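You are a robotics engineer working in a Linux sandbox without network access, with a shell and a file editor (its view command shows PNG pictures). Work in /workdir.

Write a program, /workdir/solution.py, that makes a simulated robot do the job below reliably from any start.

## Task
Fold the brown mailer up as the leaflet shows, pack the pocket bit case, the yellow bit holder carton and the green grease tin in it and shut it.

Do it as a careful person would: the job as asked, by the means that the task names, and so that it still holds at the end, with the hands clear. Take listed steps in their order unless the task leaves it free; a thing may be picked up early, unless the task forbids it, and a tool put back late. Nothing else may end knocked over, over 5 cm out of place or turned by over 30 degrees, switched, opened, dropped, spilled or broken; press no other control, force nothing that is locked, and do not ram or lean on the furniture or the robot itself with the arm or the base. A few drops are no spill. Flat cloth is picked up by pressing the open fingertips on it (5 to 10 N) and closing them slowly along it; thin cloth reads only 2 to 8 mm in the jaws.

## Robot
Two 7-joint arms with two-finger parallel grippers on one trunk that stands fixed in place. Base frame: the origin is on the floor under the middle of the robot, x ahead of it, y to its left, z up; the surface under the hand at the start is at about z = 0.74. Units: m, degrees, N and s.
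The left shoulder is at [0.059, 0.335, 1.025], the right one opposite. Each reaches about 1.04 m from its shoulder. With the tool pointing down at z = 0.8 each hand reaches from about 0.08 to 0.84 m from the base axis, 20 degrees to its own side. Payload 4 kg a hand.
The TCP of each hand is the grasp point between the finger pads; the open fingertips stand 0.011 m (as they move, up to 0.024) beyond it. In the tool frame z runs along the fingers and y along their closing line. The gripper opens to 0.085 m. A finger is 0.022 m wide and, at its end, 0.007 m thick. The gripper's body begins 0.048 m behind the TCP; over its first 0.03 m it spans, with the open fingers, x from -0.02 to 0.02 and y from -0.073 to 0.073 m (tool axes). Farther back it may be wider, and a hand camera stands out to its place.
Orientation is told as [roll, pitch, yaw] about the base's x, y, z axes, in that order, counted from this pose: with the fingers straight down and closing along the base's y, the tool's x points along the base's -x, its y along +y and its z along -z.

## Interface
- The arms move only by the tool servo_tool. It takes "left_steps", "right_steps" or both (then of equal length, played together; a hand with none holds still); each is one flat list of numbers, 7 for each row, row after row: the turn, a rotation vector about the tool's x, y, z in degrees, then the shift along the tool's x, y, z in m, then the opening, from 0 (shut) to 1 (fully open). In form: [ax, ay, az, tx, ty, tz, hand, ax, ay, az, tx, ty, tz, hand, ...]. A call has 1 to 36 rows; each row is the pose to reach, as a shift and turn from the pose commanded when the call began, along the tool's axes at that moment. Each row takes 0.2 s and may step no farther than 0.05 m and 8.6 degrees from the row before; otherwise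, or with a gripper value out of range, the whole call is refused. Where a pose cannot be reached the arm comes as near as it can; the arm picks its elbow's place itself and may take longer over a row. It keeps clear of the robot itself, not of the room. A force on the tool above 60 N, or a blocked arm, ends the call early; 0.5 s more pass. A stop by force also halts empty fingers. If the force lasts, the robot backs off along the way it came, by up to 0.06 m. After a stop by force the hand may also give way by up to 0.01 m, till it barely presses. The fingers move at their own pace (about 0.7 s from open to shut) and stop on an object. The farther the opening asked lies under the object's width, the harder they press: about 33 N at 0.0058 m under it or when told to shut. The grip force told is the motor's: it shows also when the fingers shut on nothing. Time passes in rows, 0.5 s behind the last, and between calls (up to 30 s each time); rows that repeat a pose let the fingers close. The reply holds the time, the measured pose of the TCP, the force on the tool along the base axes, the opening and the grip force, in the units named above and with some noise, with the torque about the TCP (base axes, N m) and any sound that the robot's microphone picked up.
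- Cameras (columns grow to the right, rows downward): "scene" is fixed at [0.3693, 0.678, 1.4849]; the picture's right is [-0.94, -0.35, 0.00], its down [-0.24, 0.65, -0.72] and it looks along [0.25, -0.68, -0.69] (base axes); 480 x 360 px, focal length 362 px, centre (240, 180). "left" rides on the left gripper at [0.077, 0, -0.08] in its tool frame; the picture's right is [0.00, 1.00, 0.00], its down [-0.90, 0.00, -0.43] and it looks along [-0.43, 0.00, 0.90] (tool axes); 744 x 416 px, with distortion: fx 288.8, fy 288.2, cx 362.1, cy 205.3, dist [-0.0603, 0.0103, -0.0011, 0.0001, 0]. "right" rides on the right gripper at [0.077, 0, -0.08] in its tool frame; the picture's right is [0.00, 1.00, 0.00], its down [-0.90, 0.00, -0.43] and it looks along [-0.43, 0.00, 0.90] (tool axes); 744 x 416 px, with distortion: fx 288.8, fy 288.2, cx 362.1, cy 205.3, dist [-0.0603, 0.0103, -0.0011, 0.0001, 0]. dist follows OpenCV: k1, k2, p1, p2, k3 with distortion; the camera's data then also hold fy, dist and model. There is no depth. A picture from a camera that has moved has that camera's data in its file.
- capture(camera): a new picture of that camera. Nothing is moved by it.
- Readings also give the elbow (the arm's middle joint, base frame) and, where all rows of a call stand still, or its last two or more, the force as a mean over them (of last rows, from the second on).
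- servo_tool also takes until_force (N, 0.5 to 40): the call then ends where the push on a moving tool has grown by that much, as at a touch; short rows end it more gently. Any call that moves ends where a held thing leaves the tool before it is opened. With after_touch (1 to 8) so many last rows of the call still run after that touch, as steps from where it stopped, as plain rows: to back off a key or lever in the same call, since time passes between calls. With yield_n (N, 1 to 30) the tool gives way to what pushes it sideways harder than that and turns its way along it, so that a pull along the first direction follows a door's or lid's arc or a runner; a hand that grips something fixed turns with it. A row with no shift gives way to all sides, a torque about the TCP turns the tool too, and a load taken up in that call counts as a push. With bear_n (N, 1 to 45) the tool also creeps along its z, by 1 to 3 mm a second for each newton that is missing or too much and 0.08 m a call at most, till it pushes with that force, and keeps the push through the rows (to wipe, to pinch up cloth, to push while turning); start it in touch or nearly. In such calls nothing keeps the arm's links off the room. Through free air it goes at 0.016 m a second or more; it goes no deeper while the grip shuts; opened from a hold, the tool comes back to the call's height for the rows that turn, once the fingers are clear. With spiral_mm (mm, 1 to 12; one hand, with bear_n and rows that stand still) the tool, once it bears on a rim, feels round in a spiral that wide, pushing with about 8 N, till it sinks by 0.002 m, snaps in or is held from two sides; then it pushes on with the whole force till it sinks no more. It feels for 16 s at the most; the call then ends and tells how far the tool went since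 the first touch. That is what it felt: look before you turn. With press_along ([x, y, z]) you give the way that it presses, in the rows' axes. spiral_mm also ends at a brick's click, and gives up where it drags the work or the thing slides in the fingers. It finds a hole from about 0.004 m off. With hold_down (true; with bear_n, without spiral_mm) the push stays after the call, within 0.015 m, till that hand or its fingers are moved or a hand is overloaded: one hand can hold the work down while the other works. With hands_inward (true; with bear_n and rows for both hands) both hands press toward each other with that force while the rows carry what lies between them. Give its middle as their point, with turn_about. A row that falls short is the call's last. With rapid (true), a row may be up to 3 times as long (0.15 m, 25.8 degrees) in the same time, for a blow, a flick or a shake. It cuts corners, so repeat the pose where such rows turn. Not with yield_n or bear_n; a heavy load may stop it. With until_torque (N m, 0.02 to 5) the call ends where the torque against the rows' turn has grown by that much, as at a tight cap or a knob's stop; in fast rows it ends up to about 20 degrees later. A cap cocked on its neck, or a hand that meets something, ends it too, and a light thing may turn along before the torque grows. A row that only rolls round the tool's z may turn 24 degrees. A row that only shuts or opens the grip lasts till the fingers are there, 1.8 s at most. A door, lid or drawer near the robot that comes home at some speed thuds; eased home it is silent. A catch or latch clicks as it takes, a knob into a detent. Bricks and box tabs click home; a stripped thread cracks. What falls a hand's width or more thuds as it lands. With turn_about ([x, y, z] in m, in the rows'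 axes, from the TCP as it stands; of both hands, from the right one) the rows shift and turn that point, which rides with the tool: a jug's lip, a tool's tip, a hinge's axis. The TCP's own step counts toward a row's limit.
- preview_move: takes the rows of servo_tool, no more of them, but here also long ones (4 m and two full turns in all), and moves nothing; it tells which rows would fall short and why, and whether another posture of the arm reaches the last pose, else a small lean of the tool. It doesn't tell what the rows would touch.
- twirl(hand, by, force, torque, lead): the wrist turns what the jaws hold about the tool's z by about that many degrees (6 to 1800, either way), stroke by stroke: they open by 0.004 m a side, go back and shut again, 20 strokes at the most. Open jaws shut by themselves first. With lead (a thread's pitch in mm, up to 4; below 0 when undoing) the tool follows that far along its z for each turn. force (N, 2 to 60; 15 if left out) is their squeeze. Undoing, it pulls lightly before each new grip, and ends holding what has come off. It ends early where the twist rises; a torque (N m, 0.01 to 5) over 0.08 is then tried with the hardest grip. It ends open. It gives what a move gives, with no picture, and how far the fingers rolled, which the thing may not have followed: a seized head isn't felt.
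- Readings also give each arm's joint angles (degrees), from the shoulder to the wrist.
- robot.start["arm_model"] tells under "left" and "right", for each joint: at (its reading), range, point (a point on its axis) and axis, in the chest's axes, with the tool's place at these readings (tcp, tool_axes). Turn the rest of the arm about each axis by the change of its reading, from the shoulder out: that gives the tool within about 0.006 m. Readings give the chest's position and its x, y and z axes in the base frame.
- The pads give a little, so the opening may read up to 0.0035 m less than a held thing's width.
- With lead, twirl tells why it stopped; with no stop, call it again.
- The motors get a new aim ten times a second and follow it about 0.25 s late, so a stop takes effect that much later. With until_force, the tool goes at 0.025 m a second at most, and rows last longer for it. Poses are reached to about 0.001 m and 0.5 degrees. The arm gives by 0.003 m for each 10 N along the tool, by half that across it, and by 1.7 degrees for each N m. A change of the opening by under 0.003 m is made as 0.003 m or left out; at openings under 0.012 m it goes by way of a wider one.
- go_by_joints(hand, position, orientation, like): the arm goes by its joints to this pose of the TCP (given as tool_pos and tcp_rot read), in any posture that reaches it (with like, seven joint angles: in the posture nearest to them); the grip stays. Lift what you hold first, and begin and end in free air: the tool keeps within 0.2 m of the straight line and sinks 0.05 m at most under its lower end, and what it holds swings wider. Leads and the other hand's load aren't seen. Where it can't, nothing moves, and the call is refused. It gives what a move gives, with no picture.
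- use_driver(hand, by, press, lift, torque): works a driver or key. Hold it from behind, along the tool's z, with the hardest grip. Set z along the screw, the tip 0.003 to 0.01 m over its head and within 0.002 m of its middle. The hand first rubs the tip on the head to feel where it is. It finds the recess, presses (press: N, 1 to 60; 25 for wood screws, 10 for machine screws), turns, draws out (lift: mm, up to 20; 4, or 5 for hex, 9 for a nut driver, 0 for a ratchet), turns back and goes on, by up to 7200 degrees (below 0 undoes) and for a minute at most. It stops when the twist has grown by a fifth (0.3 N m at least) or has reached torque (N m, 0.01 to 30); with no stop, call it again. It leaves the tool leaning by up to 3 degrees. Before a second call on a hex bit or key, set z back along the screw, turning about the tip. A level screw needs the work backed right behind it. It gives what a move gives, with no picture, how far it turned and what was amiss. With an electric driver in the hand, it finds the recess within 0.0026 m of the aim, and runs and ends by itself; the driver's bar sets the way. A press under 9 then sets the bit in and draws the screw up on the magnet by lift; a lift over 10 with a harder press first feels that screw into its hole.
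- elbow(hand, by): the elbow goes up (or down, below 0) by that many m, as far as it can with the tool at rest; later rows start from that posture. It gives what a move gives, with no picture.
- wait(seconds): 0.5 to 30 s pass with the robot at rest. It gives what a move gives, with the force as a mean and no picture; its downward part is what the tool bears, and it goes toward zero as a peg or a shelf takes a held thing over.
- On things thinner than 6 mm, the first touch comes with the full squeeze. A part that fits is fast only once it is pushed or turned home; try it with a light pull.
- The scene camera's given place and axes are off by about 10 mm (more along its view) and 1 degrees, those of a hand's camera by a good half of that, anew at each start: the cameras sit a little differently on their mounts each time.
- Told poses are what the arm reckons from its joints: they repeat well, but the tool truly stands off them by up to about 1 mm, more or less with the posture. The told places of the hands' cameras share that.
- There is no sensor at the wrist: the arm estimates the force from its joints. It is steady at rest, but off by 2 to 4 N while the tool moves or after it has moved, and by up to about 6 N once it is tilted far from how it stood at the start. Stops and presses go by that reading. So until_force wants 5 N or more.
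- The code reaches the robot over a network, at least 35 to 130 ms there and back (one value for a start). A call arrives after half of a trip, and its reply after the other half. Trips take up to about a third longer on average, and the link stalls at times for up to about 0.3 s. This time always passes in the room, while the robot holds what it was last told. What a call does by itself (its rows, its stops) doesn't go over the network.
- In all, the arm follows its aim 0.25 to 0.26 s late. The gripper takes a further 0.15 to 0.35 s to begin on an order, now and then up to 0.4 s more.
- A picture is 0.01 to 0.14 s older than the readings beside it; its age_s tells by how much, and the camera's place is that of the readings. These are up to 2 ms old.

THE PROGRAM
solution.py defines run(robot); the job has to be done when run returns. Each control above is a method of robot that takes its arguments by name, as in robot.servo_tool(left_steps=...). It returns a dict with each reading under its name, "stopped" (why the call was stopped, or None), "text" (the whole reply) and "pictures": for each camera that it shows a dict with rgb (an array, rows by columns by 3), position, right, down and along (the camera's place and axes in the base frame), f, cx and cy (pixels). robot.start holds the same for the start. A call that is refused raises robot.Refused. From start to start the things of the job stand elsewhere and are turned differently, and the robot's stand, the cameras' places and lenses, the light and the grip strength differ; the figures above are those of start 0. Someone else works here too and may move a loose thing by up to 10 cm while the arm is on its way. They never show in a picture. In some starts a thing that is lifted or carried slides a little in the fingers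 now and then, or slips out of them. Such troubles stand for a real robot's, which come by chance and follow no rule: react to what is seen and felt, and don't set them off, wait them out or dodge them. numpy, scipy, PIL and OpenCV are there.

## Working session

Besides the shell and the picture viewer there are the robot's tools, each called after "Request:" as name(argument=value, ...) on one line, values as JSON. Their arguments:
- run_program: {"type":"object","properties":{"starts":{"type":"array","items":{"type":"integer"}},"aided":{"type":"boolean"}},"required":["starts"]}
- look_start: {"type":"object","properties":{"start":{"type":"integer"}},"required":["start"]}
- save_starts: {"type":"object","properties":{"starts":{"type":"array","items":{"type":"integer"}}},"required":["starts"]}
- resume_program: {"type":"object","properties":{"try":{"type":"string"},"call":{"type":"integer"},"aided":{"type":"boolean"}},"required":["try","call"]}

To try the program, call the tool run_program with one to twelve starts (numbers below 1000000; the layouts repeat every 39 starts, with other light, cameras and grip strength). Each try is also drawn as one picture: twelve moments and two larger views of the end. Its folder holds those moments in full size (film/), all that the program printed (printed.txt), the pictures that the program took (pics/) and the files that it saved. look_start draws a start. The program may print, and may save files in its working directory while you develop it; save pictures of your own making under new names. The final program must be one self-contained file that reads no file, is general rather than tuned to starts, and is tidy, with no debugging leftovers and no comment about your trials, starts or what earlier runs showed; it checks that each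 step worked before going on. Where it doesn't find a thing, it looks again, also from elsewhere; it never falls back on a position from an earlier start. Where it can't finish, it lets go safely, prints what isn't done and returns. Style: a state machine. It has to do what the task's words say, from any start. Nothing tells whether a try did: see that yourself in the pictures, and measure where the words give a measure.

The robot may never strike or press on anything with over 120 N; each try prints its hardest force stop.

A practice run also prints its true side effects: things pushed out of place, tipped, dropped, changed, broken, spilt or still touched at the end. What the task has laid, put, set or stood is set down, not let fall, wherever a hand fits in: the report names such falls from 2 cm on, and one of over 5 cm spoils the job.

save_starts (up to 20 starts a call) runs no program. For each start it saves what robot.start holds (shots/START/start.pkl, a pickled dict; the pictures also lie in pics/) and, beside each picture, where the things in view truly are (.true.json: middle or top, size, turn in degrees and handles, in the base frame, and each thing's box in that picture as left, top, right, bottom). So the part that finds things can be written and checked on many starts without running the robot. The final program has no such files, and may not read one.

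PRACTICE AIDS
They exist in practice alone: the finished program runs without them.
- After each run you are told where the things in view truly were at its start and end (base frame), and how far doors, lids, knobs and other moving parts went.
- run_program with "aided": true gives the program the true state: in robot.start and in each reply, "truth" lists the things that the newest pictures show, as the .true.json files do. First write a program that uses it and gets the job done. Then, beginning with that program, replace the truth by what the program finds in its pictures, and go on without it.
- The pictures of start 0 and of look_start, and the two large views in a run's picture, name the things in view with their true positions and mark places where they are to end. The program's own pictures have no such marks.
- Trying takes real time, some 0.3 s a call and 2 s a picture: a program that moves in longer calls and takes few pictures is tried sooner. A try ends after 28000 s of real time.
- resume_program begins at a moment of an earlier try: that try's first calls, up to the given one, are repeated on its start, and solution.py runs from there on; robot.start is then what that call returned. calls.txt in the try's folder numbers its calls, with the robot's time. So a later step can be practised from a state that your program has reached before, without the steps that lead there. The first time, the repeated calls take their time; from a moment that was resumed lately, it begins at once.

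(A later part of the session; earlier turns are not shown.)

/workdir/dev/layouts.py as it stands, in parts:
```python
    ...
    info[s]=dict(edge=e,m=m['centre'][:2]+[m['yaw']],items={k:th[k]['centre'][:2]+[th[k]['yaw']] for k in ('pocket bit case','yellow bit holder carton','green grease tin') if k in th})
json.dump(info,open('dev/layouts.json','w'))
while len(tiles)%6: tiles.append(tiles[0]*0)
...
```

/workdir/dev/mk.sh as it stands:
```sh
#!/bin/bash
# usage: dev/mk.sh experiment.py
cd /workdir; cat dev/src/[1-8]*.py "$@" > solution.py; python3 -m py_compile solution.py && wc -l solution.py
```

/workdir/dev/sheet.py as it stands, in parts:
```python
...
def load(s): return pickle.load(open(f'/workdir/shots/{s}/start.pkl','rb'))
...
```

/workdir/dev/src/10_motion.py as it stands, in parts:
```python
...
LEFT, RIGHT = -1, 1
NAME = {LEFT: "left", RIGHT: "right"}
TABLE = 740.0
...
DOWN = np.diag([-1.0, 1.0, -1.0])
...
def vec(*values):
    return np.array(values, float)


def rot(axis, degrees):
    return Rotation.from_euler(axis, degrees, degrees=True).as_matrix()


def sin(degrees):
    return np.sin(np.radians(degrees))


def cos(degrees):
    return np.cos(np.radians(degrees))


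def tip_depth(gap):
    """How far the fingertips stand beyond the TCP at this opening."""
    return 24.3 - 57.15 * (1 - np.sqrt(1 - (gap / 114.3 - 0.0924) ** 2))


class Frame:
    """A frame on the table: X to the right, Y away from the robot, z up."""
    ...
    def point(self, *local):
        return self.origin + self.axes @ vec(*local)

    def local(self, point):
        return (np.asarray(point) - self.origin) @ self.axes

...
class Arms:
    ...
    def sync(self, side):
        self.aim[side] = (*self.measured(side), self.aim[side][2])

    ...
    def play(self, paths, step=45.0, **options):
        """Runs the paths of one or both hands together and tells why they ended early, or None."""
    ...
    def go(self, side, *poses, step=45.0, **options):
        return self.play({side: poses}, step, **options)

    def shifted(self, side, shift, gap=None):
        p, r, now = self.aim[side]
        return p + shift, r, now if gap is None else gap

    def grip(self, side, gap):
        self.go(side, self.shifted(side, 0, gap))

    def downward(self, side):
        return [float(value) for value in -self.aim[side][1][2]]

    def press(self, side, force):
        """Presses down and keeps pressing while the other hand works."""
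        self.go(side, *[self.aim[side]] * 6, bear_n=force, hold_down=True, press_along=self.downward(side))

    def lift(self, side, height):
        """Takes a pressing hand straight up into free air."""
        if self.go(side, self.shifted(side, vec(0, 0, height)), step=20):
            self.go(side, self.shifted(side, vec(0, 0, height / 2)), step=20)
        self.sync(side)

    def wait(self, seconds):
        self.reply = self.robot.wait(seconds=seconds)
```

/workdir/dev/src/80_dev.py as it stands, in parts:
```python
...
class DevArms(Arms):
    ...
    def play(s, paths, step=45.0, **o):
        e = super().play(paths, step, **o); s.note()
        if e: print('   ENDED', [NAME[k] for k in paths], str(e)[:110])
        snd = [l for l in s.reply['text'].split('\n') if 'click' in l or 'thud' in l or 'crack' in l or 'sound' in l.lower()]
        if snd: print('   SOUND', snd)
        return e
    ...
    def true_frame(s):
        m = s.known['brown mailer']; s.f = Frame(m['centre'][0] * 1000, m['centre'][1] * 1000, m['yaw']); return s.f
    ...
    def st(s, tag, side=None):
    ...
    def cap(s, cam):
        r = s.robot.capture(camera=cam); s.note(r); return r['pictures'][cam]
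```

View /workdir/view/layouts.png

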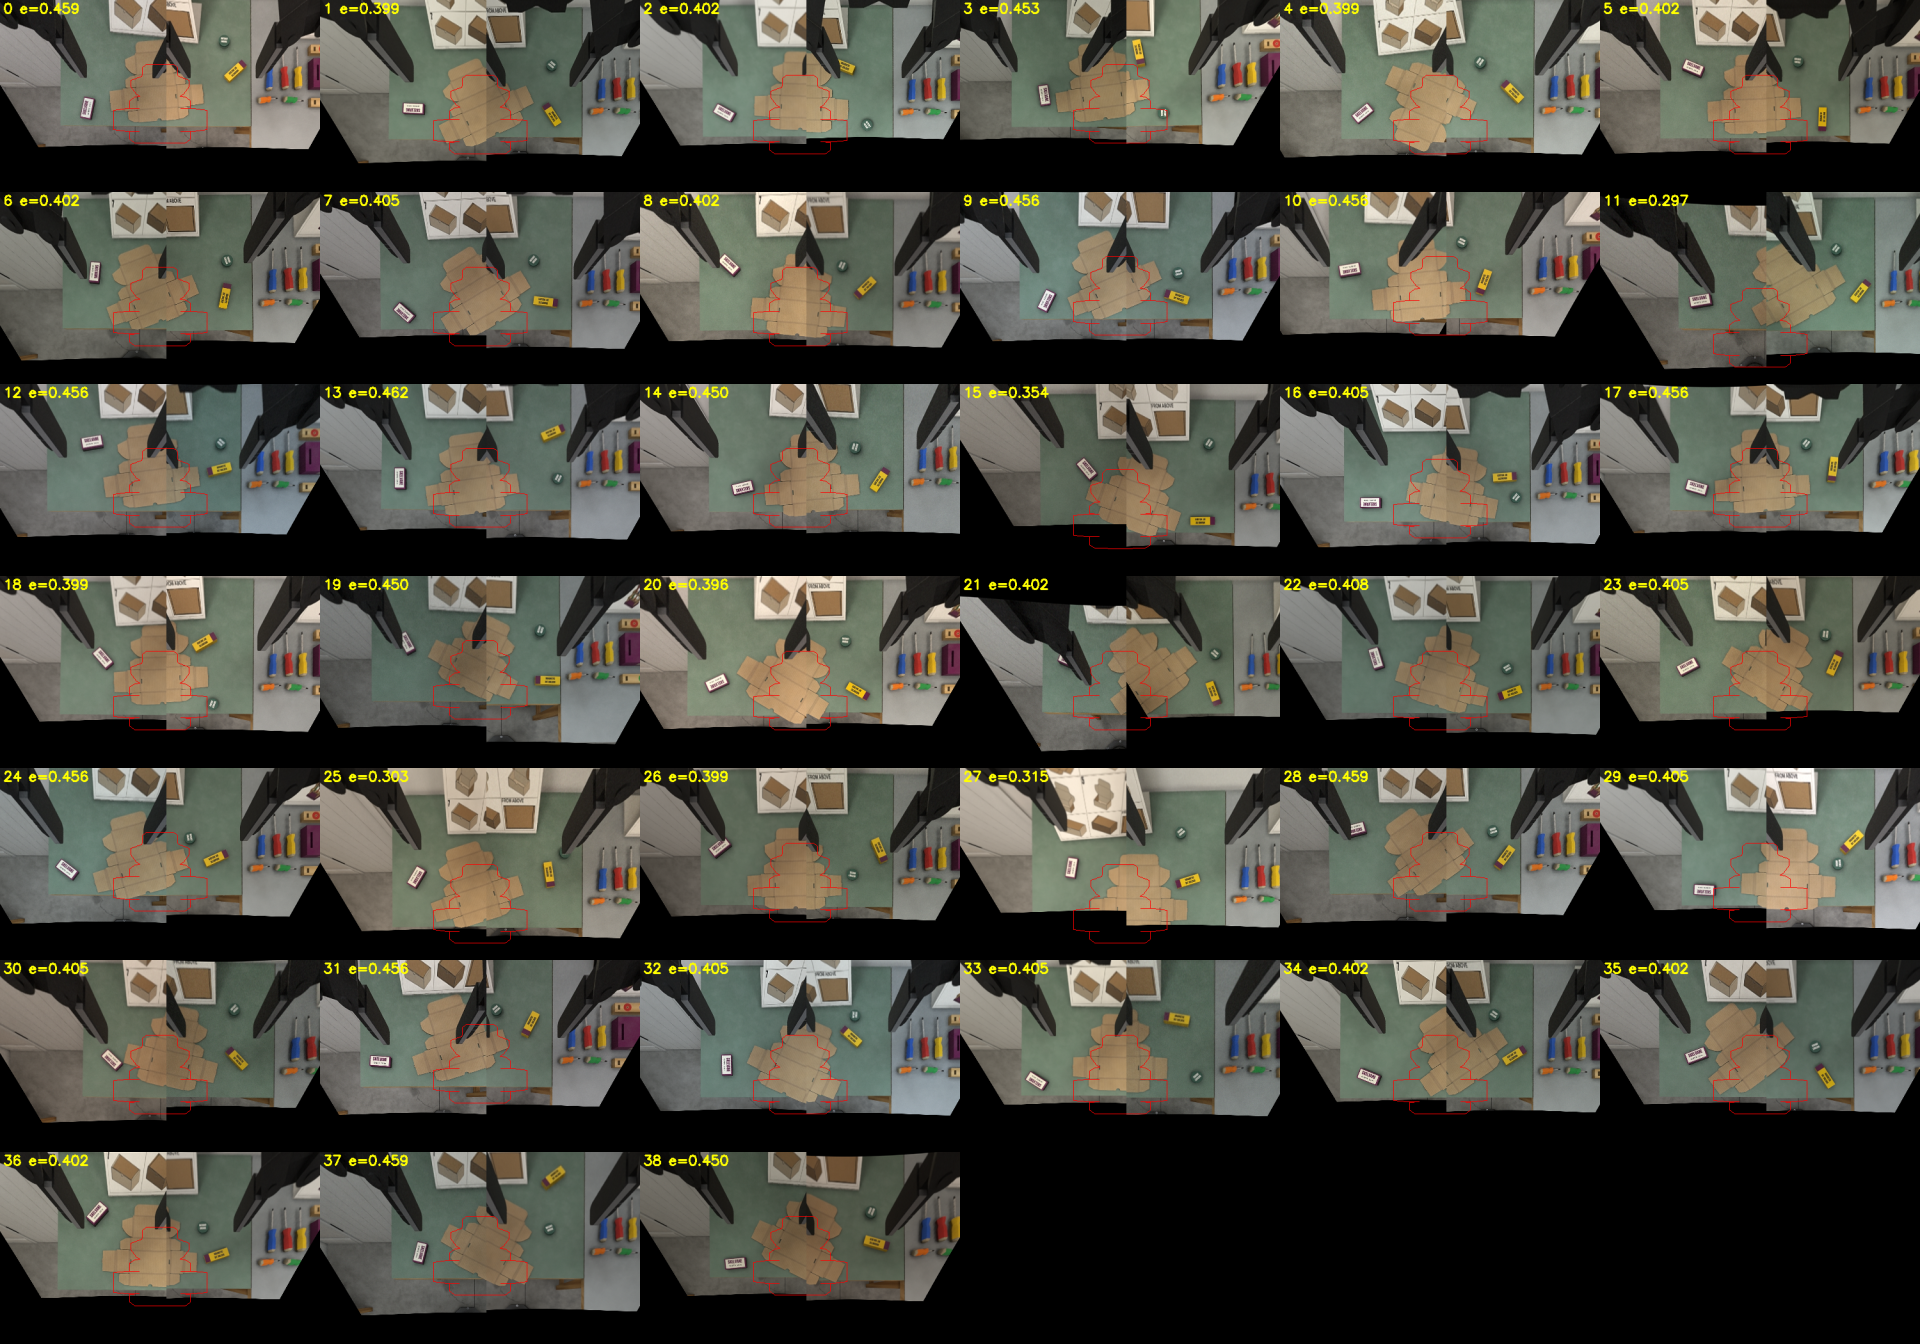

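```bash
cd /workdir; python3 - <<'EOF'
import json
d=json.load(open('dev/layouts.json')); d['11']['edge']=0.40
json.dump(d,open('dev/layouts.json','w'))
open('dev/src/81_edges.py','w').write("EDGES = "+repr([(round(v['m'][0]*1000),round(v['m'][1]*1000),round(v['edge']*1000)) for v in d.values()])+"\ndef true_edge(f): return min(EDGES, key=lambda e: abs(e[0] - f.x) + abs(e[1] - f.y))[2]\n")
EOF
cat > dev/x2.py <<'EOF'


def drag(a, now, goal, at=40):
    turn = (goal.yaw - now.yaw + 180) % 360 - 180
    p0, p1 = now.point(0, at, 0), goal.point(0, at, 0)
    def pose(p, yaw, z): return p + vec(0, 0, z + 11), rot('z', yaw) @ DOWN, 85
    a.go(RIGHT, pose(p0, -45 - turn / 2, 60), pose(p0, -45 - turn / 2, 6))
    a.go(RIGHT, *[a.aim[RIGHT]] * 3, bear_n=15)
    z = a.aim[RIGHT][0][2] - TABLE - 11
    a.go(RIGHT, pose(p1, -45 + turn / 2, z), step=12, bear_n=15)
    a.lift(RIGHT, 40)

def lid_pose(f, th, x=58):
    h = 11 * abs(cos(th)) + 13 * abs(sin(th)) + 1.4
    return f.pose(LEFT, (x, 51.5 + 178 * cos(th) + h * sin(th), 1.4 + 178 * sin(th) - h * cos(th)), 0, out=72, turn=90, swing=np.interp(th, [70, 140], [0, 25]))

def front_pose(f, th, x=65):
    t = 30
    d, n = vec(-cos(th), sin(th)), vec(-sin(th), -cos(th))
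    q = vec(-51.5, 1.4) + 57.5 * d + 1.4 * n - np.interp(th, [0, 35], [28, 12]) * (vec(-sin(t), cos(t)) if th < 90 - t else d)
    return f.pose(LEFT, (x, *q), 0, back=-t, spot=(-11, 0))

def arc(a, side, pose, lo, hi, **o):
    a.go(side, *[pose(t) for t in np.linspace(lo, hi, int(abs(hi - lo) / 6) + 2)], **o); a.st(hi, side)

def run(robot):
    a = DevArms(robot); f = a.true_frame(); edge = true_edge(f)
    goal = Frame(edge + 35, 0, -90)
    for k in range(4):
        drag(a, f, goal); f = a.true_frame(); print('drag', f.x - goal.x, f.y, f.yaw)
        if np.hypot(f.x - goal.x, f.y - goal.y) < 6 and abs(f.yaw + 90) < 2.5: break
    P = f.pose; lever = 91 + edge - f.x
    a.play({LEFT: [P(LEFT, (200, 150, 150), 0, out=30, turn=45), P(LEFT, (160, 220, 100), 0, out=72, turn=90)], RIGHT: [P(RIGHT, (0, -102, 40), 85), P(RIGHT, (0, -102, 6), 85)]})
    a.go(RIGHT, P(RIGHT, (0, -102, 3 - lever * 0.45), 85), step=5); a.st('seesaw', RIGHT); a.cap('scene')
    a.go(LEFT, lid_pose(f, 19, 130), lid_pose(f, 19)); a.st('under', LEFT)
    a.go(RIGHT, P(RIGHT, (0, -102, 0), 85), step=5); a.go(RIGHT, P(RIGHT, (0, -102, 50), 85)); a.st('free', RIGHT)
    hold = lambda z: P(RIGHT, (-10, -12, z), 85, back=-15, spot=(11, 0))
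    a.go(RIGHT, hold(50), hold(20)); a.go(RIGHT, hold(4), step=5); a.press(RIGHT, 30); a.st('hold', RIGHT)
    f = a.true_frame(); P = f.pose; lid = lambda t: lid_pose(f, t)
    arc(a, LEFT, lid, 20, 60); arc(a, LEFT, lid, 60, 100); arc(a, LEFT, lid, 100, 40)
    a.lift(RIGHT, 70)
    a.go(RIGHT, P(RIGHT, (180, 0, 70), 80, out=35, turn=90, spot=(-11, 0)), P(RIGHT, (180, 5, 7), 80, out=35, turn=90, spot=(-11, 0))); a.press(RIGHT, 40); a.st('hold', RIGHT)
    f = a.true_frame(); P = f.pose
    for lo, hi in ((40, 75), (75, 110), (110, 135), (135, 145)): arc(a, LEFT, lid, lo, hi)
    a.cap('scene'); a.wait(9); a.st('dwelt')
    arc(a, LEFT, lid, 145, 62); a.go(LEFT, lid_pose(f, 62, 170)); a.st('done', LEFT)
    a.lift(RIGHT, 80); f = a.true_frame(); P = f.pose
    hold = lambda z: P(RIGHT, (45, 16, z), 85, back=-10, spot=(11, 0))
    a.play({RIGHT: [P(RIGHT, (160, -20, 80), 85, back=-10), hold(60), hold(7)], LEFT: [P(LEFT, (230, 0, 150), 0, out=30, turn=45), P(LEFT, (160, -120, 100), 0, back=-15)]})
    a.press(RIGHT, 40); f = a.true_frame(); P = f.pose; a.st('hold', RIGHT)
    p0 = front_pose(f, 0); away = f.axes @ vec(0, -10, 0)
    a.go(LEFT, (p0[0] + away * 2 + vec(0, 0, 70), p0[1], 0), (p0[0] + away * 2, p0[1], 0), (p0[0] + away, p0[1], 0))
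    front = lambda t: front_pose(f, t)
    for lo, hi in ((0, 35), (35, 100), (100, 142)): arc(a, LEFT, front, lo, hi, step=8)
    a.wait(9); arc(a, LEFT, front, 142, 65); a.go(LEFT, a.shifted(LEFT, vec(0, 0, 70)))
    a.lift(RIGHT, 80); a.st('end', RIGHT)
EOF
dev/mk.sh dev/x2.py
```

```text
233 solution.py
```

Request:
run_program(starts=[22,0,25], aided=true)

```text
start 22: the program ran to its end; ended at 107 s after 48 calls; force stops 0; side effects: mailer on the floor; picture: runs/020_start22/film.png
truly, at the start (base frame, m): brown mailer middle [0.541, -0.007, 0.741], turned -106.0 degrees; pocket bit case middle [0.654, 0.299, 0.748], turned 17.0 degrees; brown mailer inside top [0.545, -0.008, 0.743], turned -106.0 degrees; yellow bit holder carton middle [0.497, -0.328, 0.748], turned -71.0 degrees; green grease tin middle [0.611, -0.317, 0.748], turned -60.0 degrees; brown mailer left front ear middle [0.497, 0.127, 0.741], turned to -0.0 degrees (shut 90.0, open 0.0); brown mailer left outer wall middle [0.576, 0.115, 0.741], turned to -0.0 degrees (shut 90.0, open 0.0); brown mailer left wall top middle [0.585, 0.146, 0.741], turned to -0.0 degrees (shut 90.0, open 0.0); brown mailer left inner wall middle [0.593, 0.177, 0.741], turned to -0.0 degrees (shut 90.0, open 0.0); brown mailer left back ear middle [0.649, 0.084, 0.741], turned to 0.0 degrees (shut 90.0, open 0.0); brown mailer front wall middle [0.464, 0.015, 0.741], turned to 0.0 degrees (shut 90.0, open 0.0); brown mailer back wall middle [0.619, -0.029, 0.741], turned to -0.0 degrees (shut 90.0, open 0.0); brown mailer left lid wing middle [0.724, 0.053, 0.741], turned to 0.0 degrees (shut 90.0, open 0.0); brown mailer right inner wall middle [0.489, -0.191, 0.741], turned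 to -0.0 degrees (shut 90.0, open 0.0); brown mailer right wall top middle [0.497, -0.161, 0.741], turned to -0.0 degrees (shut 90.0, open 0.0); brown mailer lid middle [0.694, -0.051, 0.741], turned to -0.0 degrees (shut 90.0, open 0.0)
truly, at the end (base frame, m): brown mailer middle [0.364, -0.068, 0.045], turned -101.0 degrees; pocket bit case middle [0.654, 0.299, 0.748], turned 17.0 degrees; brown mailer inside top [0.368, -0.069, 0.043], turned -101.0 degrees; yellow bit holder carton middle [0.497, -0.328, 0.748], turned -71.0 degrees; green grease tin middle [0.611, -0.317, 0.748], turned -60.0 degrees; orange stubby screwdriver middle [0.529, -0.505, 0.753], turned 7.0 degrees
truly, parts that move: brown mailer left front ear turns from 90 (shut) to 0 (open) degrees: -0 at the start, -0 to -0 on the way, 0 at the end; brown mailer left outer wall turns from 90 (shut) to 0 (open) degrees: -0 at the start, -0 to -0 on the way, 0 at the end; brown mailer left wall top turns from 90 (shut) to 0 (open) degrees: -0 at the start, -0 to -0 on the way, 0 at the end; brown mailer left inner wall turns from 90 (shut) to 0 (open) degrees: -0 at the start, -0 to -0 on the way, 0 at the end; brown mailer left back ear turns from 90 (shut) to 0 (open) degrees: 0 at the start, 0 to 0.1 on the way, 0.1 at the end; brown mailer front wall turns from 90 (shut) to 0 (open) degrees: 0 at the start, -1.2 to 0 on the way, -1.2 at the end; brown mailer back wall turns from 90 (shut) to 0 (open) degrees: -0 at the start, -0.4 to 107.5 on the way, 65 at the end; brown mailer left lid wing turns from 90 (shut) to 0 (open) degrees: 0 at the start, 0 to 0.9 on the way, 0.9 at the end
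   ENDED ['right'] stopped in row 2 (right hand): the held thing left the tool; the commanded pose is now the measured one
drag 13.0 8.0 -91.0
   ENDED ['right'] stopped in row 2 (right hand): the held thing left the tool; the commanded pose is now the measured one
drag 5.0 5.0 -90.0
drag 4.0 4.0 -90.0
[0] seesaw t=23 r tip [ -0 -102 -21] g85 F[1 1 2] m=[-0 -7 13] 0 22 | 
[1] under t=26 l tip [-58 225 44] g0 F[-1 -2 -3] m=[ 1 -9 12] -1 22 | 
[2] free t=28 r tip [ -1 -102  50] g85 F[-1 2 2] m=[ 1 -8 8] -1 14 | 
[3] hold t=33 r tip [-11  0  5] g85 F[ 6 -2 30] m=[ 1 -8 1] -1 0 | B=13 LID=9
[4] 60 t=36 l tip [-59 157 146] g0 F[-1 -0 -4] m=[0 0 1] 0 0 | B=53 LID=11
[5] 100 t=38 l tip [-58 36 179] g0 F[-2 0 -4] m=[0 0 1] 0 0 | B=92 LID=10
[6] 40 t=42 l tip [-59 200 102] g0 F[-0 -0 -3] m=[0 0 1] 0 0 | B=41
[7] hold t=49 r tip [170 10  4] g84 F[ 1 3 37] m=[ -1 -17 10] 3 41 | B=39
[8] 75 t=52 l tip [-57 114 168] g0 F[-1 -1 -3] m=[ 0 0 10] 0 40 | B=39
[9] 110 t=54 l tip [-58  7 174] g0 F[ 1 0 -4] m=[-0 -1 9] 0 41 | B=67 LID=3
[10] 135 t=56 l tip [-58 -61 140] g0 F[ 1 -0 -3] m=[-0 -3 9] 1 41 | B=95 LID=5
[11] 145 t=57 l tip [-58 -83 118] g0 F[ 0 -0 -3] m=[-0 -2 8] 1 41 | B=107 LID=6
[12] dwelt t=67 m=[-0 -2 8] 1 41 | B=107 LID=6
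[13] 62 t=71 l tip [-57 151 149] g0 F[-0 1 -4] m=[-0 -2 8] 1 40 | B=65 LID=2
[14] done t=72 l tip [-170 152 150] g0 F[-1 -1 -4] m=[-0 -2 8] 1 40 | B=65 LID~2
   SOUND ['heard: thud, thud']
[15] hold t=80 r tip [ 45 28 -28] g83 F[1 1 1] m=[  0  0 -695] 0 57 | B~65 LID~2
[16] 35 t=86 l tip [ -65 -103  18] g0 F[-0 0 -2] m=[  0  0 -695] 0 57 | B~65 LID~2
[17] 100 t=89 l tip [-64 -54 41] g0 F[ 0 -1 -2] m=[  0  0 -695] 0 57 | B~65 LID~2
[18] 142 t=91 l tip [-65 -26 25] g0 F[-2 -1 -2] m=[  0  0 -695] 0 57 | B~65 LID~2
[19] 65 t=104 l tip [-65 -82 36] g0 F[-2 -2 -1] m=[  0  0 -695] 0 57 | B~65 LID~2
[20] end t=107 r tip [45 28 37] g83 F[ 0 1 -3] m=[  0  0 -695] 0 57 | B~65 LID~2

start 0: the program ran to its end; ended at 104 s after 49 calls; force stops 0; side effects: none; picture: runs/020_start0/film.png
truly, at the start (base frame, m): brown mailer middle [0.589, 0.017, 0.741], turned -85.0 degrees; pocket bit case middle [0.532, 0.337, 0.748], turned -11.0 degrees; brown mailer inside top [0.593, 0.018, 0.743], turned -85.0 degrees; yellow bit holder carton middle [0.712, -0.355, 0.748], turned 133.0 degrees; green grease tin middle [0.851, -0.303, 0.748], turned -95.0 degrees; brown mailer left inner wall middle [0.572, 0.208, 0.741], turned to -0.0 degrees (shut 90.0, open 0.0); brown mailer left front ear middle [0.5, 0.127, 0.741], turned to -0.0 degrees (shut 90.0, open 0.0); brown mailer left wall top middle [0.575, 0.176, 0.741], turned to -0.0 degrees (shut 90.0, open 0.0); brown mailer left outer wall middle [0.578, 0.144, 0.741], turned to -0.0 degrees (shut 90.0, open 0.0); brown mailer left back ear middle [0.657, 0.141, 0.741], turned to 0.0 degrees (shut 90.0, open 0.0); brown mailer front wall middle [0.509, 0.01, 0.741], turned to 0.0 degrees (shut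 90.0, open 0.0); brown mailer right inner wall middle [0.607, -0.173, 0.741], turned to -0.0 degrees (shut 90.0, open 0.0); orange stubby screwdriver middle [0.579, -0.505, 0.753], turned 7.0 degrees; brown mailer right wall top middle [0.604, -0.142, 0.741], turned to -0.0 degrees (shut 90.0, open 0.0); brown mailer right front ear middle [0.521, -0.107, 0.741], turned to -0.0 degrees (shut 90.0, open 0.0); brown mailer back wall middle [0.67, 0.025, 0.741], turned to -0.0 degrees (shut 90.0, open 0.0)
truly, at the end (base frame, m): brown mailer middle [0.481, 0.002, 0.741], turned -91.0 degrees; pocket bit case middle [0.532, 0.337, 0.748], turned -11.0 degrees; brown mailer inside top [0.485, 0.002, 0.743], turned -91.0 degrees; yellow bit holder carton middle [0.712, -0.355, 0.748], turned 133.0 degrees; green grease tin middle [0.851, -0.303, 0.748], turned -95.0 degrees; brown mailer lid middle [0.554, 0.001, 0.847], turned to 1.3 degrees (shut 90.0, open 0.0); brown mailer right lid wing middle [0.551, -0.107, 0.848], turned to 0.1 degrees (shut 90.0, open 0.0); brown mailer back wall middle [0.539, 0.001, 0.77], turned to 78.2 degrees (shut 90.0, open 0.0); brown mailer right back ear middle [0.536, -0.116, 0.768], turned to -1.3 degrees (shut 90.0, open 0.0); brown mailer front wall middle [0.425, 0.004, 0.77], turned to 80.1 degrees (shut 90.0, open 0.0); brown mailer tuck flap middle [0.567, 0.001, 0.921], turned to 1.4 degrees (shut 90.0, open 0.0); brown mailer left front ear middle [0.427, 0.121, 0.769], turned to -1.3 degrees (shut 90.0, open 0.0); brown mailer right outer wall middle [0.479, -0.125, 0.742], turned to 0.1 degrees (shut 90.0, open 0.0); brown mailer right front ear middle [0.422, -0.114, 0.769], turned to -1.3 degrees (shut 90.0, open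 0.0); brown mailer right wall top middle [0.478, -0.157, 0.742], turned to -0.8 degrees (shut 90.0, open 0.0); brown mailer left lid wing middle [0.556, 0.109, 0.848], turned to 0.3 degrees (shut 90.0, open 0.0)
truly, parts that move: brown mailer left inner wall turns from 90 (shut) to 0 (open) degrees: -0 at the start, -0 to -0 on the way, -0 at the end; brown mailer left front ear turns from 90 (shut) to 0 (open) degrees: -0 at the start, -2.4 to -0 on the way, -1.3 at the end; brown mailer left wall top turns from 90 (shut) to 0 (open) degrees: -0 at the start, -0 to -0 on the way, 0 at the end; brown mailer left outer wall turns from 90 (shut) to 0 (open) degrees: -0 at the start, -0 to -0 on the way, 0 at the end; brown mailer left back ear turns from 90 (shut) to 0 (open) degrees: 0 at the start, -1.3 to 0.1 on the way, -1.3 at the end; brown mailer front wall turns from 90 (shut) to 0 (open) degrees: 0 at the start, -1.1 to 135.6 on the way, 80.1 at the end; brown mailer right inner wall turns from 90 (shut) to 0 (open) degrees: -0 at the start, -0 to 0.8 on the way, 0.7 at the end; brown mailer right wall top turns from 90 (shut) to 0 (open) degrees: -0 at the start, -0.8 to -0 on the way, -0.8 at the end
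drag 18.0 9.0 -89.0
   ENDED ['right'] stopped in row 2 (right hand): the held thing left the tool; the commanded pose is now the measured one
drag 5.0 6.0 -90.0
drag 4.0 4.0 -90.0
[0] seesaw t=21 r tip [ -0 -102 -21] g85 F[-1 -1 1] m=[-0 -7 13] 0 22 | 
[1] under t=23 l tip [-58 225 44] g0 F[-1 1 1] m=[ 2 -8 12] -1 22 | 
[2] free t=25 r tip [ -0 -102  51] g85 F[ 0 -1 0] m=[ 2 -9 8] -1 14 | 
[3] hold t=30 r tip [-10  1  5] g86 F[ 5 -4 30] m=[ 2 -8 1] -1 0 | B=13 LID=10
[4] 60 t=32 l tip [-58 156 147] g0 F[-2 4 1] m=[0 0 1] 0 0 | B=53 LID=11
[5] 100 t=35 l tip [-58 36 179] g0 F[-3 4 4] m=[0 0 1] 0 0 | B=92 LID=9
[6] 40 t=38 l tip [-59 200 103] g0 F[ 2 -0 1] m=[0 0 1] 0 0 | B=42
[7] hold t=46 r tip [170  6  8] g85 F[ 2 -4 40] m=[ 0 -1 2] 0 0 | B=42
[8] 75 t=48 l tip [-57 115 169] g0 F[-2 1 1] m=[0 0 3] 0 1 | B=72 LID=4
[9] 110 t=50 l tip [-58  7 174] g0 F[-3 4 1] m=[0 0 2] 0 0 | B=103 LID=7
[10] 135 t=52 l tip [-58 -61 140] g0 F[-2 4 4] m=[0 0 2] 0 0 | B~103 LID=7
[11] 145 t=53 l tip [-58 -84 117] g0 F[-1 4 4] m=[0 0 2] 0 0 | B~103 LID=11
[12] dwelt t=63 m=[0 0 2] 0 0 | B~103 LID=10 rbe=-2
[13] 62 t=67 l tip [-58 152 150] g0 F[-1 1 3] m=[0 0 2] 0 0 | B=78
[14] done t=69 l tip [-169 152 150] g0 F[-5 2 2] m=[0 0 2] 0 0 | B=78
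   ENDED ['right'] stopped in row 3 (right hand): the held thing left the tool; the commanded pose is now the measured one
[15] hold t=77 r tip [43 28 4] g86 F[ 5 -7 39] m=[0 0 1] 0 0 | B=78
[16] 35 t=83 l tip [ -65 -105  16] g0 F[ 1 -1 -7] m=[-1 2 1] 0 0 | F=31 B=78
[17] 100 t=86 l tip [-65 -56 43] g0 F[ 1 -3 2] m=[-1 2 1] 0 0 | F=94 B=78
[18] 142 t=88 l tip [-65 -26 29] g0 F[-2 -3 5] m=[-1 2 1] 0 0 | F=135 B=78
[19] 65 t=101 l tip [-65 -81 36] g0 F[-0 2 -2] m=[-1 2 1] 0 0 | F=80 B=78
   ENDED ['right'] stopped in row 4 (right hand): the held thing left the tool; the commanded pose is now the measured one
[20] end t=104 r tip [45 27 83] g83 F[0 1 0] m=[-0 1 1] 0 0 | F=80 B=78

start 25: the program ran to its end; ended at 107 s after 51 calls; force stops 2, the hardest at 73 N; side effects: none; picture: runs/020_start25/film.png
truly, at the start (base frame, m): brown mailer middle [0.436, 0.014, 0.741], turned -73.0 degrees; pocket bit case middle [0.535, 0.298, 0.748], turned 149.0 degrees; brown mailer inside top [0.44, 0.016, 0.743], turned -73.0 degrees; yellow bit holder carton middle [0.545, -0.322, 0.748], turned 8.0 degrees; green grease tin middle [0.646, -0.394, 0.748], turned -87.0 degrees; brown mailer left back ear middle [0.477, 0.15, 0.741], turned to 0.0 degrees (shut 90.0, open 0.0); brown mailer left outer wall middle [0.398, 0.136, 0.741], turned to -0.0 degrees (shut 90.0, open 0.0); brown mailer left wall top middle [0.389, 0.167, 0.741], turned to -0.0 degrees (shut 90.0, open 0.0); brown mailer back wall middle [0.513, 0.038, 0.741], turned to -0.0 degrees (shut 90.0, open 0.0); brown mailer left inner wall middle [0.379, 0.197, 0.741], turned to -0.0 degrees (shut 90.0, open 0.0); brown mailer left front ear middle [0.326, 0.103, 0.741],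 turned to -0.0 degrees (shut 90.0, open 0.0); brown mailer left lid wing middle [0.556, 0.165, 0.741], turned to 0.0 degrees (shut 90.0, open 0.0); brown mailer front wall middle [0.359, -0.009, 0.741], turned to 0.0 degrees (shut 90.0, open 0.0); brown mailer lid middle [0.588, 0.062, 0.741], turned to -0.0 degrees (shut 90.0, open 0.0); brown mailer right front ear middle [0.395, -0.121, 0.741], turned to -0.0 degrees (shut 90.0, open 0.0); brown mailer right inner wall middle [0.493, -0.168, 0.741], turned to -0.0 degrees (shut 90.0, open 0.0)
truly, at the end (base frame, m): brown mailer middle [0.437, 0.016, 0.742], turned -73.0 degrees; pocket bit case middle [0.535, 0.298, 0.748], turned 149.0 degrees; brown mailer inside top [0.441, 0.017, 0.743], turned -73.0 degrees; yellow bit holder carton middle [0.545, -0.322, 0.748], turned 8.0 degrees; green grease tin middle [0.646, -0.394, 0.748], turned -87.0 degrees; brown mailer back wall middle [0.514, 0.039, 0.742], turned to -0.0 degrees (shut 90.0, open 0.0); brown mailer right outer wall middle [0.475, -0.106, 0.742], turned to 0.1 degrees (shut 90.0, open 0.0); brown mailer right back ear middle [0.547, -0.073, 0.742], turned to 0.0 degrees (shut 90.0, open 0.0); brown mailer left front ear middle [0.327, 0.104, 0.742], turned to 0.1 degrees (shut 90.0, open 0.0); brown mailer front wall middle [0.36, -0.008, 0.742], turned to 0.0 degrees (shut 90.0, open 0.0); brown mailer right wall top middle [0.484, -0.137, 0.742], turned to -0.4 degrees (shut 90.0, open 0.0); brown mailer right front ear middle [0.396, -0.12, 0.742], turned to 0.0 degrees (shut 90.0, open 0.0); brown mailer left outer wall middle [0.4, 0.137, 0.742], turned to 0.1 degrees (shut 90.0, open 0.0); brown mailer lid middle [0.589, 0.062, 0.741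], turned to -0.0 degrees (shut 90.0, open 0.0); brown mailer right lid wing middle [0.622, -0.041, 0.742], turned to 0.0 degrees (shut 90.0, open 0.0); brown mailer right inner wall middle [0.493, -0.167, 0.742], turned to 0.4 degrees (shut 90.0, open 0.0)
truly, parts that move: brown mailer left back ear turns from 90 (shut) to 0 (open) degrees: 0 at the start, 0 to 0.1 on the way, 0.1 at the end; brown mailer left outer wall turns from 90 (shut) to 0 (open) degrees: -0 at the start, -0 to 0.1 on the way, 0.1 at the end; brown mailer left wall top turns from 90 (shut) to 0 (open) degrees: -0 at the start, -0 to -0 on the way, -0 at the end; brown mailer back wall turns from 90 (shut) to 0 (open) degrees: -0 at the start, -0 to -0 on the way, -0 at the end; brown mailer left inner wall turns from 90 (shut) to 0 (open) degrees: -0 at the start, -0 to -0 on the way, -0 at the end; brown mailer left front ear turns from 90 (shut) to 0 (open) degrees: -0 at the start, -0 to 0.1 on the way, 0.1 at the end; brown mailer left lid wing turns from 90 (shut) to 0 (open) degrees: 0 at the start, 0 to 0 on the way, 0 at the end; brown mailer front wall turns from 90 (shut) to 0 (open) degrees: 0 at the start, 0 to 0 on the way, 0 at the end
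row 7: the arm would meet the other arm; sho
drag 101.0 14.0 -73.0
   ENDED ['right'] right hand out of reach, approached as far as the arm can: row 2 (row 2: the arm would meet the other arm; sho
   ENDED ['right'] right hand out of reach, approached as far as the arm can: row 3 (row 3: the arm would meet the robot's body; 
drag 101.0 14.0 -73.0
   ENDED ['right'] right hand out of reach, approached as far as the arm can: row 2 (row 2: the arm would meet the other arm; sho
   ENDED ['right'] right hand out of reach, approached as far as the arm can: row 1 (row 1: the arm would meet the robot's body; 
drag 101.0 14.0 -73.0
   ENDED ['right'] right hand out of reach, approached as far as the arm can: row 2 (row 2: the arm would meet the other arm; sho
drag 101.0 14.0 -73.0
[0] seesaw t=25 r tip [ -0 -103  23] g85 F[1 0 1] m=[0 0 1] 0 0 | 
[1] under t=26 l tip [-57 225 43] g0 F[-2 -1 -0] m=[0 0 1] 0 0 | 
[2] free t=29 r tip [ -0 -103  50] g85 F[2 0 0] m=[0 0 2] 0 0 | 
[3] hold t=33 r tip [-10 -1  5] g85 F[ 5 -6 30] m=[0 0 1] 0 0 | 
[4] 60 t=36 l tip [-57 156 147] g0 F[-3 -1 0] m=[-1 0 1] 0 0 | 
[5] 100 t=39 l tip [-57 37 180] g0 F[-3 -2 -0] m=[-1 0 1] 0 0 | 
[6] 40 t=42 l tip [-57 200 102] g0 F[-2 -2 -1] m=[-1 0 1] 0 0 | 
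[7] hold t=49 r tip [171  6  8] g84 F[ 2 -5 43] m=[0 0 2] 0 0 | 
[8] 75 t=52 l tip [-58 114 169] g0 F[-3 -1 -1] m=[0 0 2] 0 0 | 
[9] 110 t=54 l tip [-58  8 174] g0 F[-3 -1 -0] m=[0 0 2] 0 0 | 
[10] 135 t=56 l tip [-58 -62 140] g0 F[-3 -1 1] m=[0 0 2] 0 0 | 
[11] 145 t=58 l tip [-58 -84 118] g0 F[-3 -1 1] m=[0 0 2] 0 0 | 
[12] dwelt t=68 m=[0 0 2] 0 0 | 
[13] 62 t=72 l tip [-58 151 150] g0 F[-2 -3 1] m=[0 0 2] 0 0 | 
[14] done t=74 l tip [-170 151 150] g0 F[-1 -1 -0] m=[0 0 2] 0 0 | 
   ENDED ['right'] stopped in row 3 (right hand): the held thing left the tool; the commanded pose is now the measured one
[15] hold t=82 r tip [43 28 4] g87 F[ 5 -9 40] m=[0 0 1] 0 0 | 
   ENDED ['left'] stopped in row 6 (left hand): the force on the tool passed its limit at 73 N (the readings are from after the 
   ENDED ['left'] stopped in row 5 (left hand): the force on the tool passed its limit at 67 N (the readings are from after the 
[16] 35 t=86 l tip [ -60 -123  -3] g0 F[-1 -3 8] m=[-0 2 1] 0 0 | 
[17] 100 t=89 l tip [-66 -54 39] g0 F[ 1 -2 1] m=[-0 2 1] 0 0 | 
[18] 142 t=92 l tip [-66 -26 23] g0 F[ 1 -1 -0] m=[-0 2 1] 0 0 | 
[19] 65 t=104 l tip [-65 -81 34] g0 F[ 1 -0 -0] m=[-0 2 1] 0 0 | 
[20] end t=107 r tip [44 30 85] g84 F[1 1 2] m=[-0 2 2] 0 0 |
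```

```bash
cd /workdir
python3 - <<'EOF'
p='dev/src/10_motion.py'; s=open(p).read()
s=s[:s.index('    def lift(self')]+'''    def lift(self, side, height):
        """Takes a pressing hand straight up into free air."""
        goal = self.shifted(side, vec(0, 0, height))
        if self.go(side, goal, step=25):
            self.go(side, goal, step=25)
        self.sync(side)

    def wait(self, seconds):
        self.reply = self.robot.wait(seconds=seconds)
'''
open(p,'w').write(s)
p='dev/src/80_dev.py'; s=open(p).read()
s=s.replace("if e: print('   ENDED', [NAME[k] for k in paths], str(e)[:110])","if e and 'held thing' not in e and 'until_force' not in o:\n            print('   ENDED', [NAME[k] for k in paths], str(e)[:260]); s.st('fail', list(paths)[0]); raise SystemExit")
open(p,'w').write(s)
EOF
cat > dev/xa.py <<'EOF'


def park(side): return vec(450, -side * 380, 990), rot('z', -side * 45) @ DOWN, 0

def slide(a, side, shift):
    a.go(side, a.shifted(side, shift), step=12, bear_n=15, press_along=a.downward(side))

def drag(a, now, goal, at=40):
    turn = (goal.yaw - now.yaw + 180) % 360 - 180
    p0, p1 = now.point(0, at, 0), goal.point(0, at, 0)
    p1 = p1 + (p1 - p0) * (0.08 + 3 / np.linalg.norm(p1 - p0))
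    def pose(p, yaw, z): return p + vec(0, 0, z + 11), rot('z', yaw) @ DOWN, 85
    a.go(RIGHT, pose(p0, -45 - turn / 2, 60), pose(p0, -45 - turn / 2, 6))
    a.go(RIGHT, *[a.aim[RIGHT]] * 3, bear_n=15)
    z = a.aim[RIGHT][0][2] - TABLE - 11
    a.go(RIGHT, pose(p1, -45 + turn / 2, z), step=12, bear_n=15)
    a.lift(RIGHT, 40)

def lid_pose(f, th, x=58):
    h = 11 * abs(cos(th)) + 13 * abs(sin(th)) + 1.4
    return f.pose(LEFT, (x, 51.5 + 178 * cos(th) + h * sin(th), 1.4 + 178 * sin(th) - h * cos(th)), 0, out=72, turn=90, swing=np.interp(th, [70, 140], [0, 25]))

def front_pose(f, th, x=65):
    t = 30
    d, n = vec(-cos(th), sin(th)), vec(-sin(th), -cos(th))
    q = vec(-51.5, 1.4) + 57.5 * d + 1.4 * n - np.interp(th, [0, 35], [28, 12]) * (vec(-sin(t), cos(t)) if th < 90 - t else d)
    return f.pose(LEFT, (x, *q), 0, back=-t, spot=(-11, 0))

def arc(a, side, pose, lo, hi, by=6, say=True, **o):
    a.go(side, *[pose(t) for t in np.linspace(lo, hi, int(abs(hi - lo) / by) + 2)], **o)
    if say: a.st(hi, side)

def walls(a):
    f = a.true_frame(); edge = true_edge(f)
    a.go(LEFT, park(LEFT))
    goal = Frame(edge + 38, 0, -90)
    for k in range(4):
        drag(a, f, goal); f = a.true_frame(); print('drag', f.x - goal.x, f.y, f.yaw)
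        if np.hypot(f.x - goal.x, f.y - goal.y) < 6 and abs(f.yaw + 90) < 2.5: break
    P = f.pose; lever = 91 + edge - f.x
    a.play({LEFT: [P(LEFT, (160, 220, 100), 0, out=72, turn=90)], RIGHT: [P(RIGHT, (0, -102, 40), 85), P(RIGHT, (0, -102, 6), 85)]})
    a.go(RIGHT, P(RIGHT, (0, -102, 3 - lever * 0.42), 85), step=5); a.st('seesaw', RIGHT)
    a.go(LEFT, lid_pose(f, 19, 130), lid_pose(f, 19))
    a.go(RIGHT, P(RIGHT, (0, -102, 0), 85), step=5); a.go(RIGHT, P(RIGHT, (0, -102, 50), 85))
    hold = lambda z: P(RIGHT, (-10, -15, z), 85, back=-15, spot=(11, 0))
    a.go(RIGHT, hold(50), hold(20)); a.go(RIGHT, hold(4), step=5); a.press(RIGHT, 30); a.st('hold', RIGHT)
    f = a.true_frame(); P = f.pose; lid = lambda t: lid_pose(f, t)
    arc(a, LEFT, lid, 20, 102); arc(a, LEFT, lid, 102, 32); a.go(LEFT, lid_pose(f, 32, 140))
    slide(a, RIGHT, vec(edge + 88 - f.x, 0, 0)); a.lift(RIGHT, 70); a.st('slid'); f = a.true_frame(); P = f.pose; print('edge', f.x - edge)
    a.play({RIGHT: [P(RIGHT, (180, 0, 70), 80, out=35, turn=90, spot=(-11, 0)), P(RIGHT, (180, 5, 7), 80, out=35, turn=90, spot=(-11, 0))], LEFT: [lid_pose(f, 30, 140), lid_pose(f, 30)]}); a.press(RIGHT, 40)
    f = a.true_frame(); P = f.pose
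    arc(a, LEFT, lid, 30, 146); a.wait(9)
    arc(a, LEFT, lid, 146, 62); a.go(LEFT, lid_pose(f, 62, 170))
    a.lift(RIGHT, 80); f = a.true_frame(); P = f.pose
    hold = lambda z: P(RIGHT, (45, 16, z), 85, back=-10, spot=(11, 0))
    a.play({RIGHT: [P(RIGHT, (160, -20, 80), 85, back=-10), hold(60), hold(7)], LEFT: [P(LEFT, (230, 0, 150), 0, out=20, turn=45), P(LEFT, (140, -120, 100), 0, back=-10)]})
    a.press(RIGHT, 40); f = a.true_frame(); P = f.pose
    p0 = front_pose(f, 0); away = f.axes @ vec(0, -10, 0)
    a.go(LEFT, (p0[0] + away * 2 + vec(0, 0, 70), p0[1], 0), (p0[0] + away * 2, p0[1], 0), (p0[0] + away, p0[1], 0))
    front = lambda t: front_pose(f, t)
    arc(a, LEFT, front, 0, 143, step=8); a.wait(9); arc(a, LEFT, front, 143, 65, step=15)
    a.go(LEFT, a.shifted(LEFT, vec(0, 0, 70)), park(LEFT))
    slide(a, RIGHT, vec(max(505, edge + 90) - f.x, 0, 0)); a.lift(RIGHT, 90); a.st('walls done', RIGHT)

def wall_grip(f, s, gap, rise=0, lean=4):
    return f.pose(s, (45 + rise * 0.5, -51.5 - (20 + rise) * sin(lean), 1.4 + (20 + rise) * cos(lean)), gap, out=35, back=-lean, turn=90)

def take_wall(a, s):
    f = a.true_frame()
    a.go(s, wall_grip(f, s, 40, 90), wall_grip(f, s, 40)); a.go(s, *[wall_grip(f, s, 0)] * 4); a.press(s, 10); a.st('gripped', s)

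def leave_wall(a, s):
    a.grip(s, 40); a.go(s, a.shifted(s, vec(0, -s * 45, 90))); a.sync(s)

def ear_pose(f, s, end, phi, rho=36, lean=6):
    h = 1.4 + 11 * abs(cos(phi)) + 4 * abs(sin(phi))
    x, inward = 95 + rho * cos(phi) + h * sin(phi), rho * sin(phi) - h * cos(phi)
    return f.pose(s, (x, end * (51.5 + 20 * sin(lean) - inward), 19), 0, out=45, swing=np.interp(phi, [90, 150], [0, -15]) * (end > 0))

def ears(a, s, top=150):
    for end in (1, -1):
        f = a.true_frame(); ear = lambda t: ear_pose(f, s, end, t)
        a.go(s, f.pose(s, (190, end * 20, 90), 0, out=45), f.pose(s, (190, end * 80, 40), 0, out=45), ear(-22))
        arc(a, s, ear, -22, 90, by=10); arc(a, s, ear, 90, top, by=10); a.wait(2); arc(a, s, ear, top, 55, by=12)
        a.go(s, a.shifted(s, vec(0, -s * 50, 50)))

def raise_flap(a, s):
    f = a.true_frame()
    pad = lambda x, z, out=12: f.pose(s, (x, -24, z), 85, out=out, spot=(0, 42.5))
    a.go(s, pad(229, 60), pad(229, 6)); a.go(s, pad(229, -4), step=2, until_force=6); a.st('table', s)
    at = lambda: f.local(a.aim[s][0] + a.aim[s][1] @ vec(0, -s * 42.5, tip_depth(85))) * (s, 1, 1)
    z = at()[2] + 0.3
    a.go(s, pad(208, z), step=2, until_force=6); a.st('edge', s); x = at()[0]; print(x, z)
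    R = x - 98.3 - 3
    up = lambda t: pad(98.3 + R * cos(t), z + R * sin(t), 12 + t / 4)
    a.go(s, up(0)); a.st(0, s); arc(a, s, up, 0, 12, by=2); arc(a, s, up, 12, 58, by=4)
    a.go(s, pad(235, 90, 30)); a.st('let go', s)
EOF
cat > dev/x3.py <<'EOF'

def run(robot):
    a = DevArms(robot)
    walls(a)
    take_wall(a, RIGHT); ears(a, LEFT); a.go(LEFT, park(LEFT)); leave_wall(a, RIGHT); a.go(RIGHT, park(RIGHT))
    take_wall(a, LEFT); ears(a, RIGHT); a.cap('scene')
    raise_flap(a, RIGHT)
EOF
dev/mk.sh dev/xa.py dev/x3.py
```

```text
283 solution.py
```

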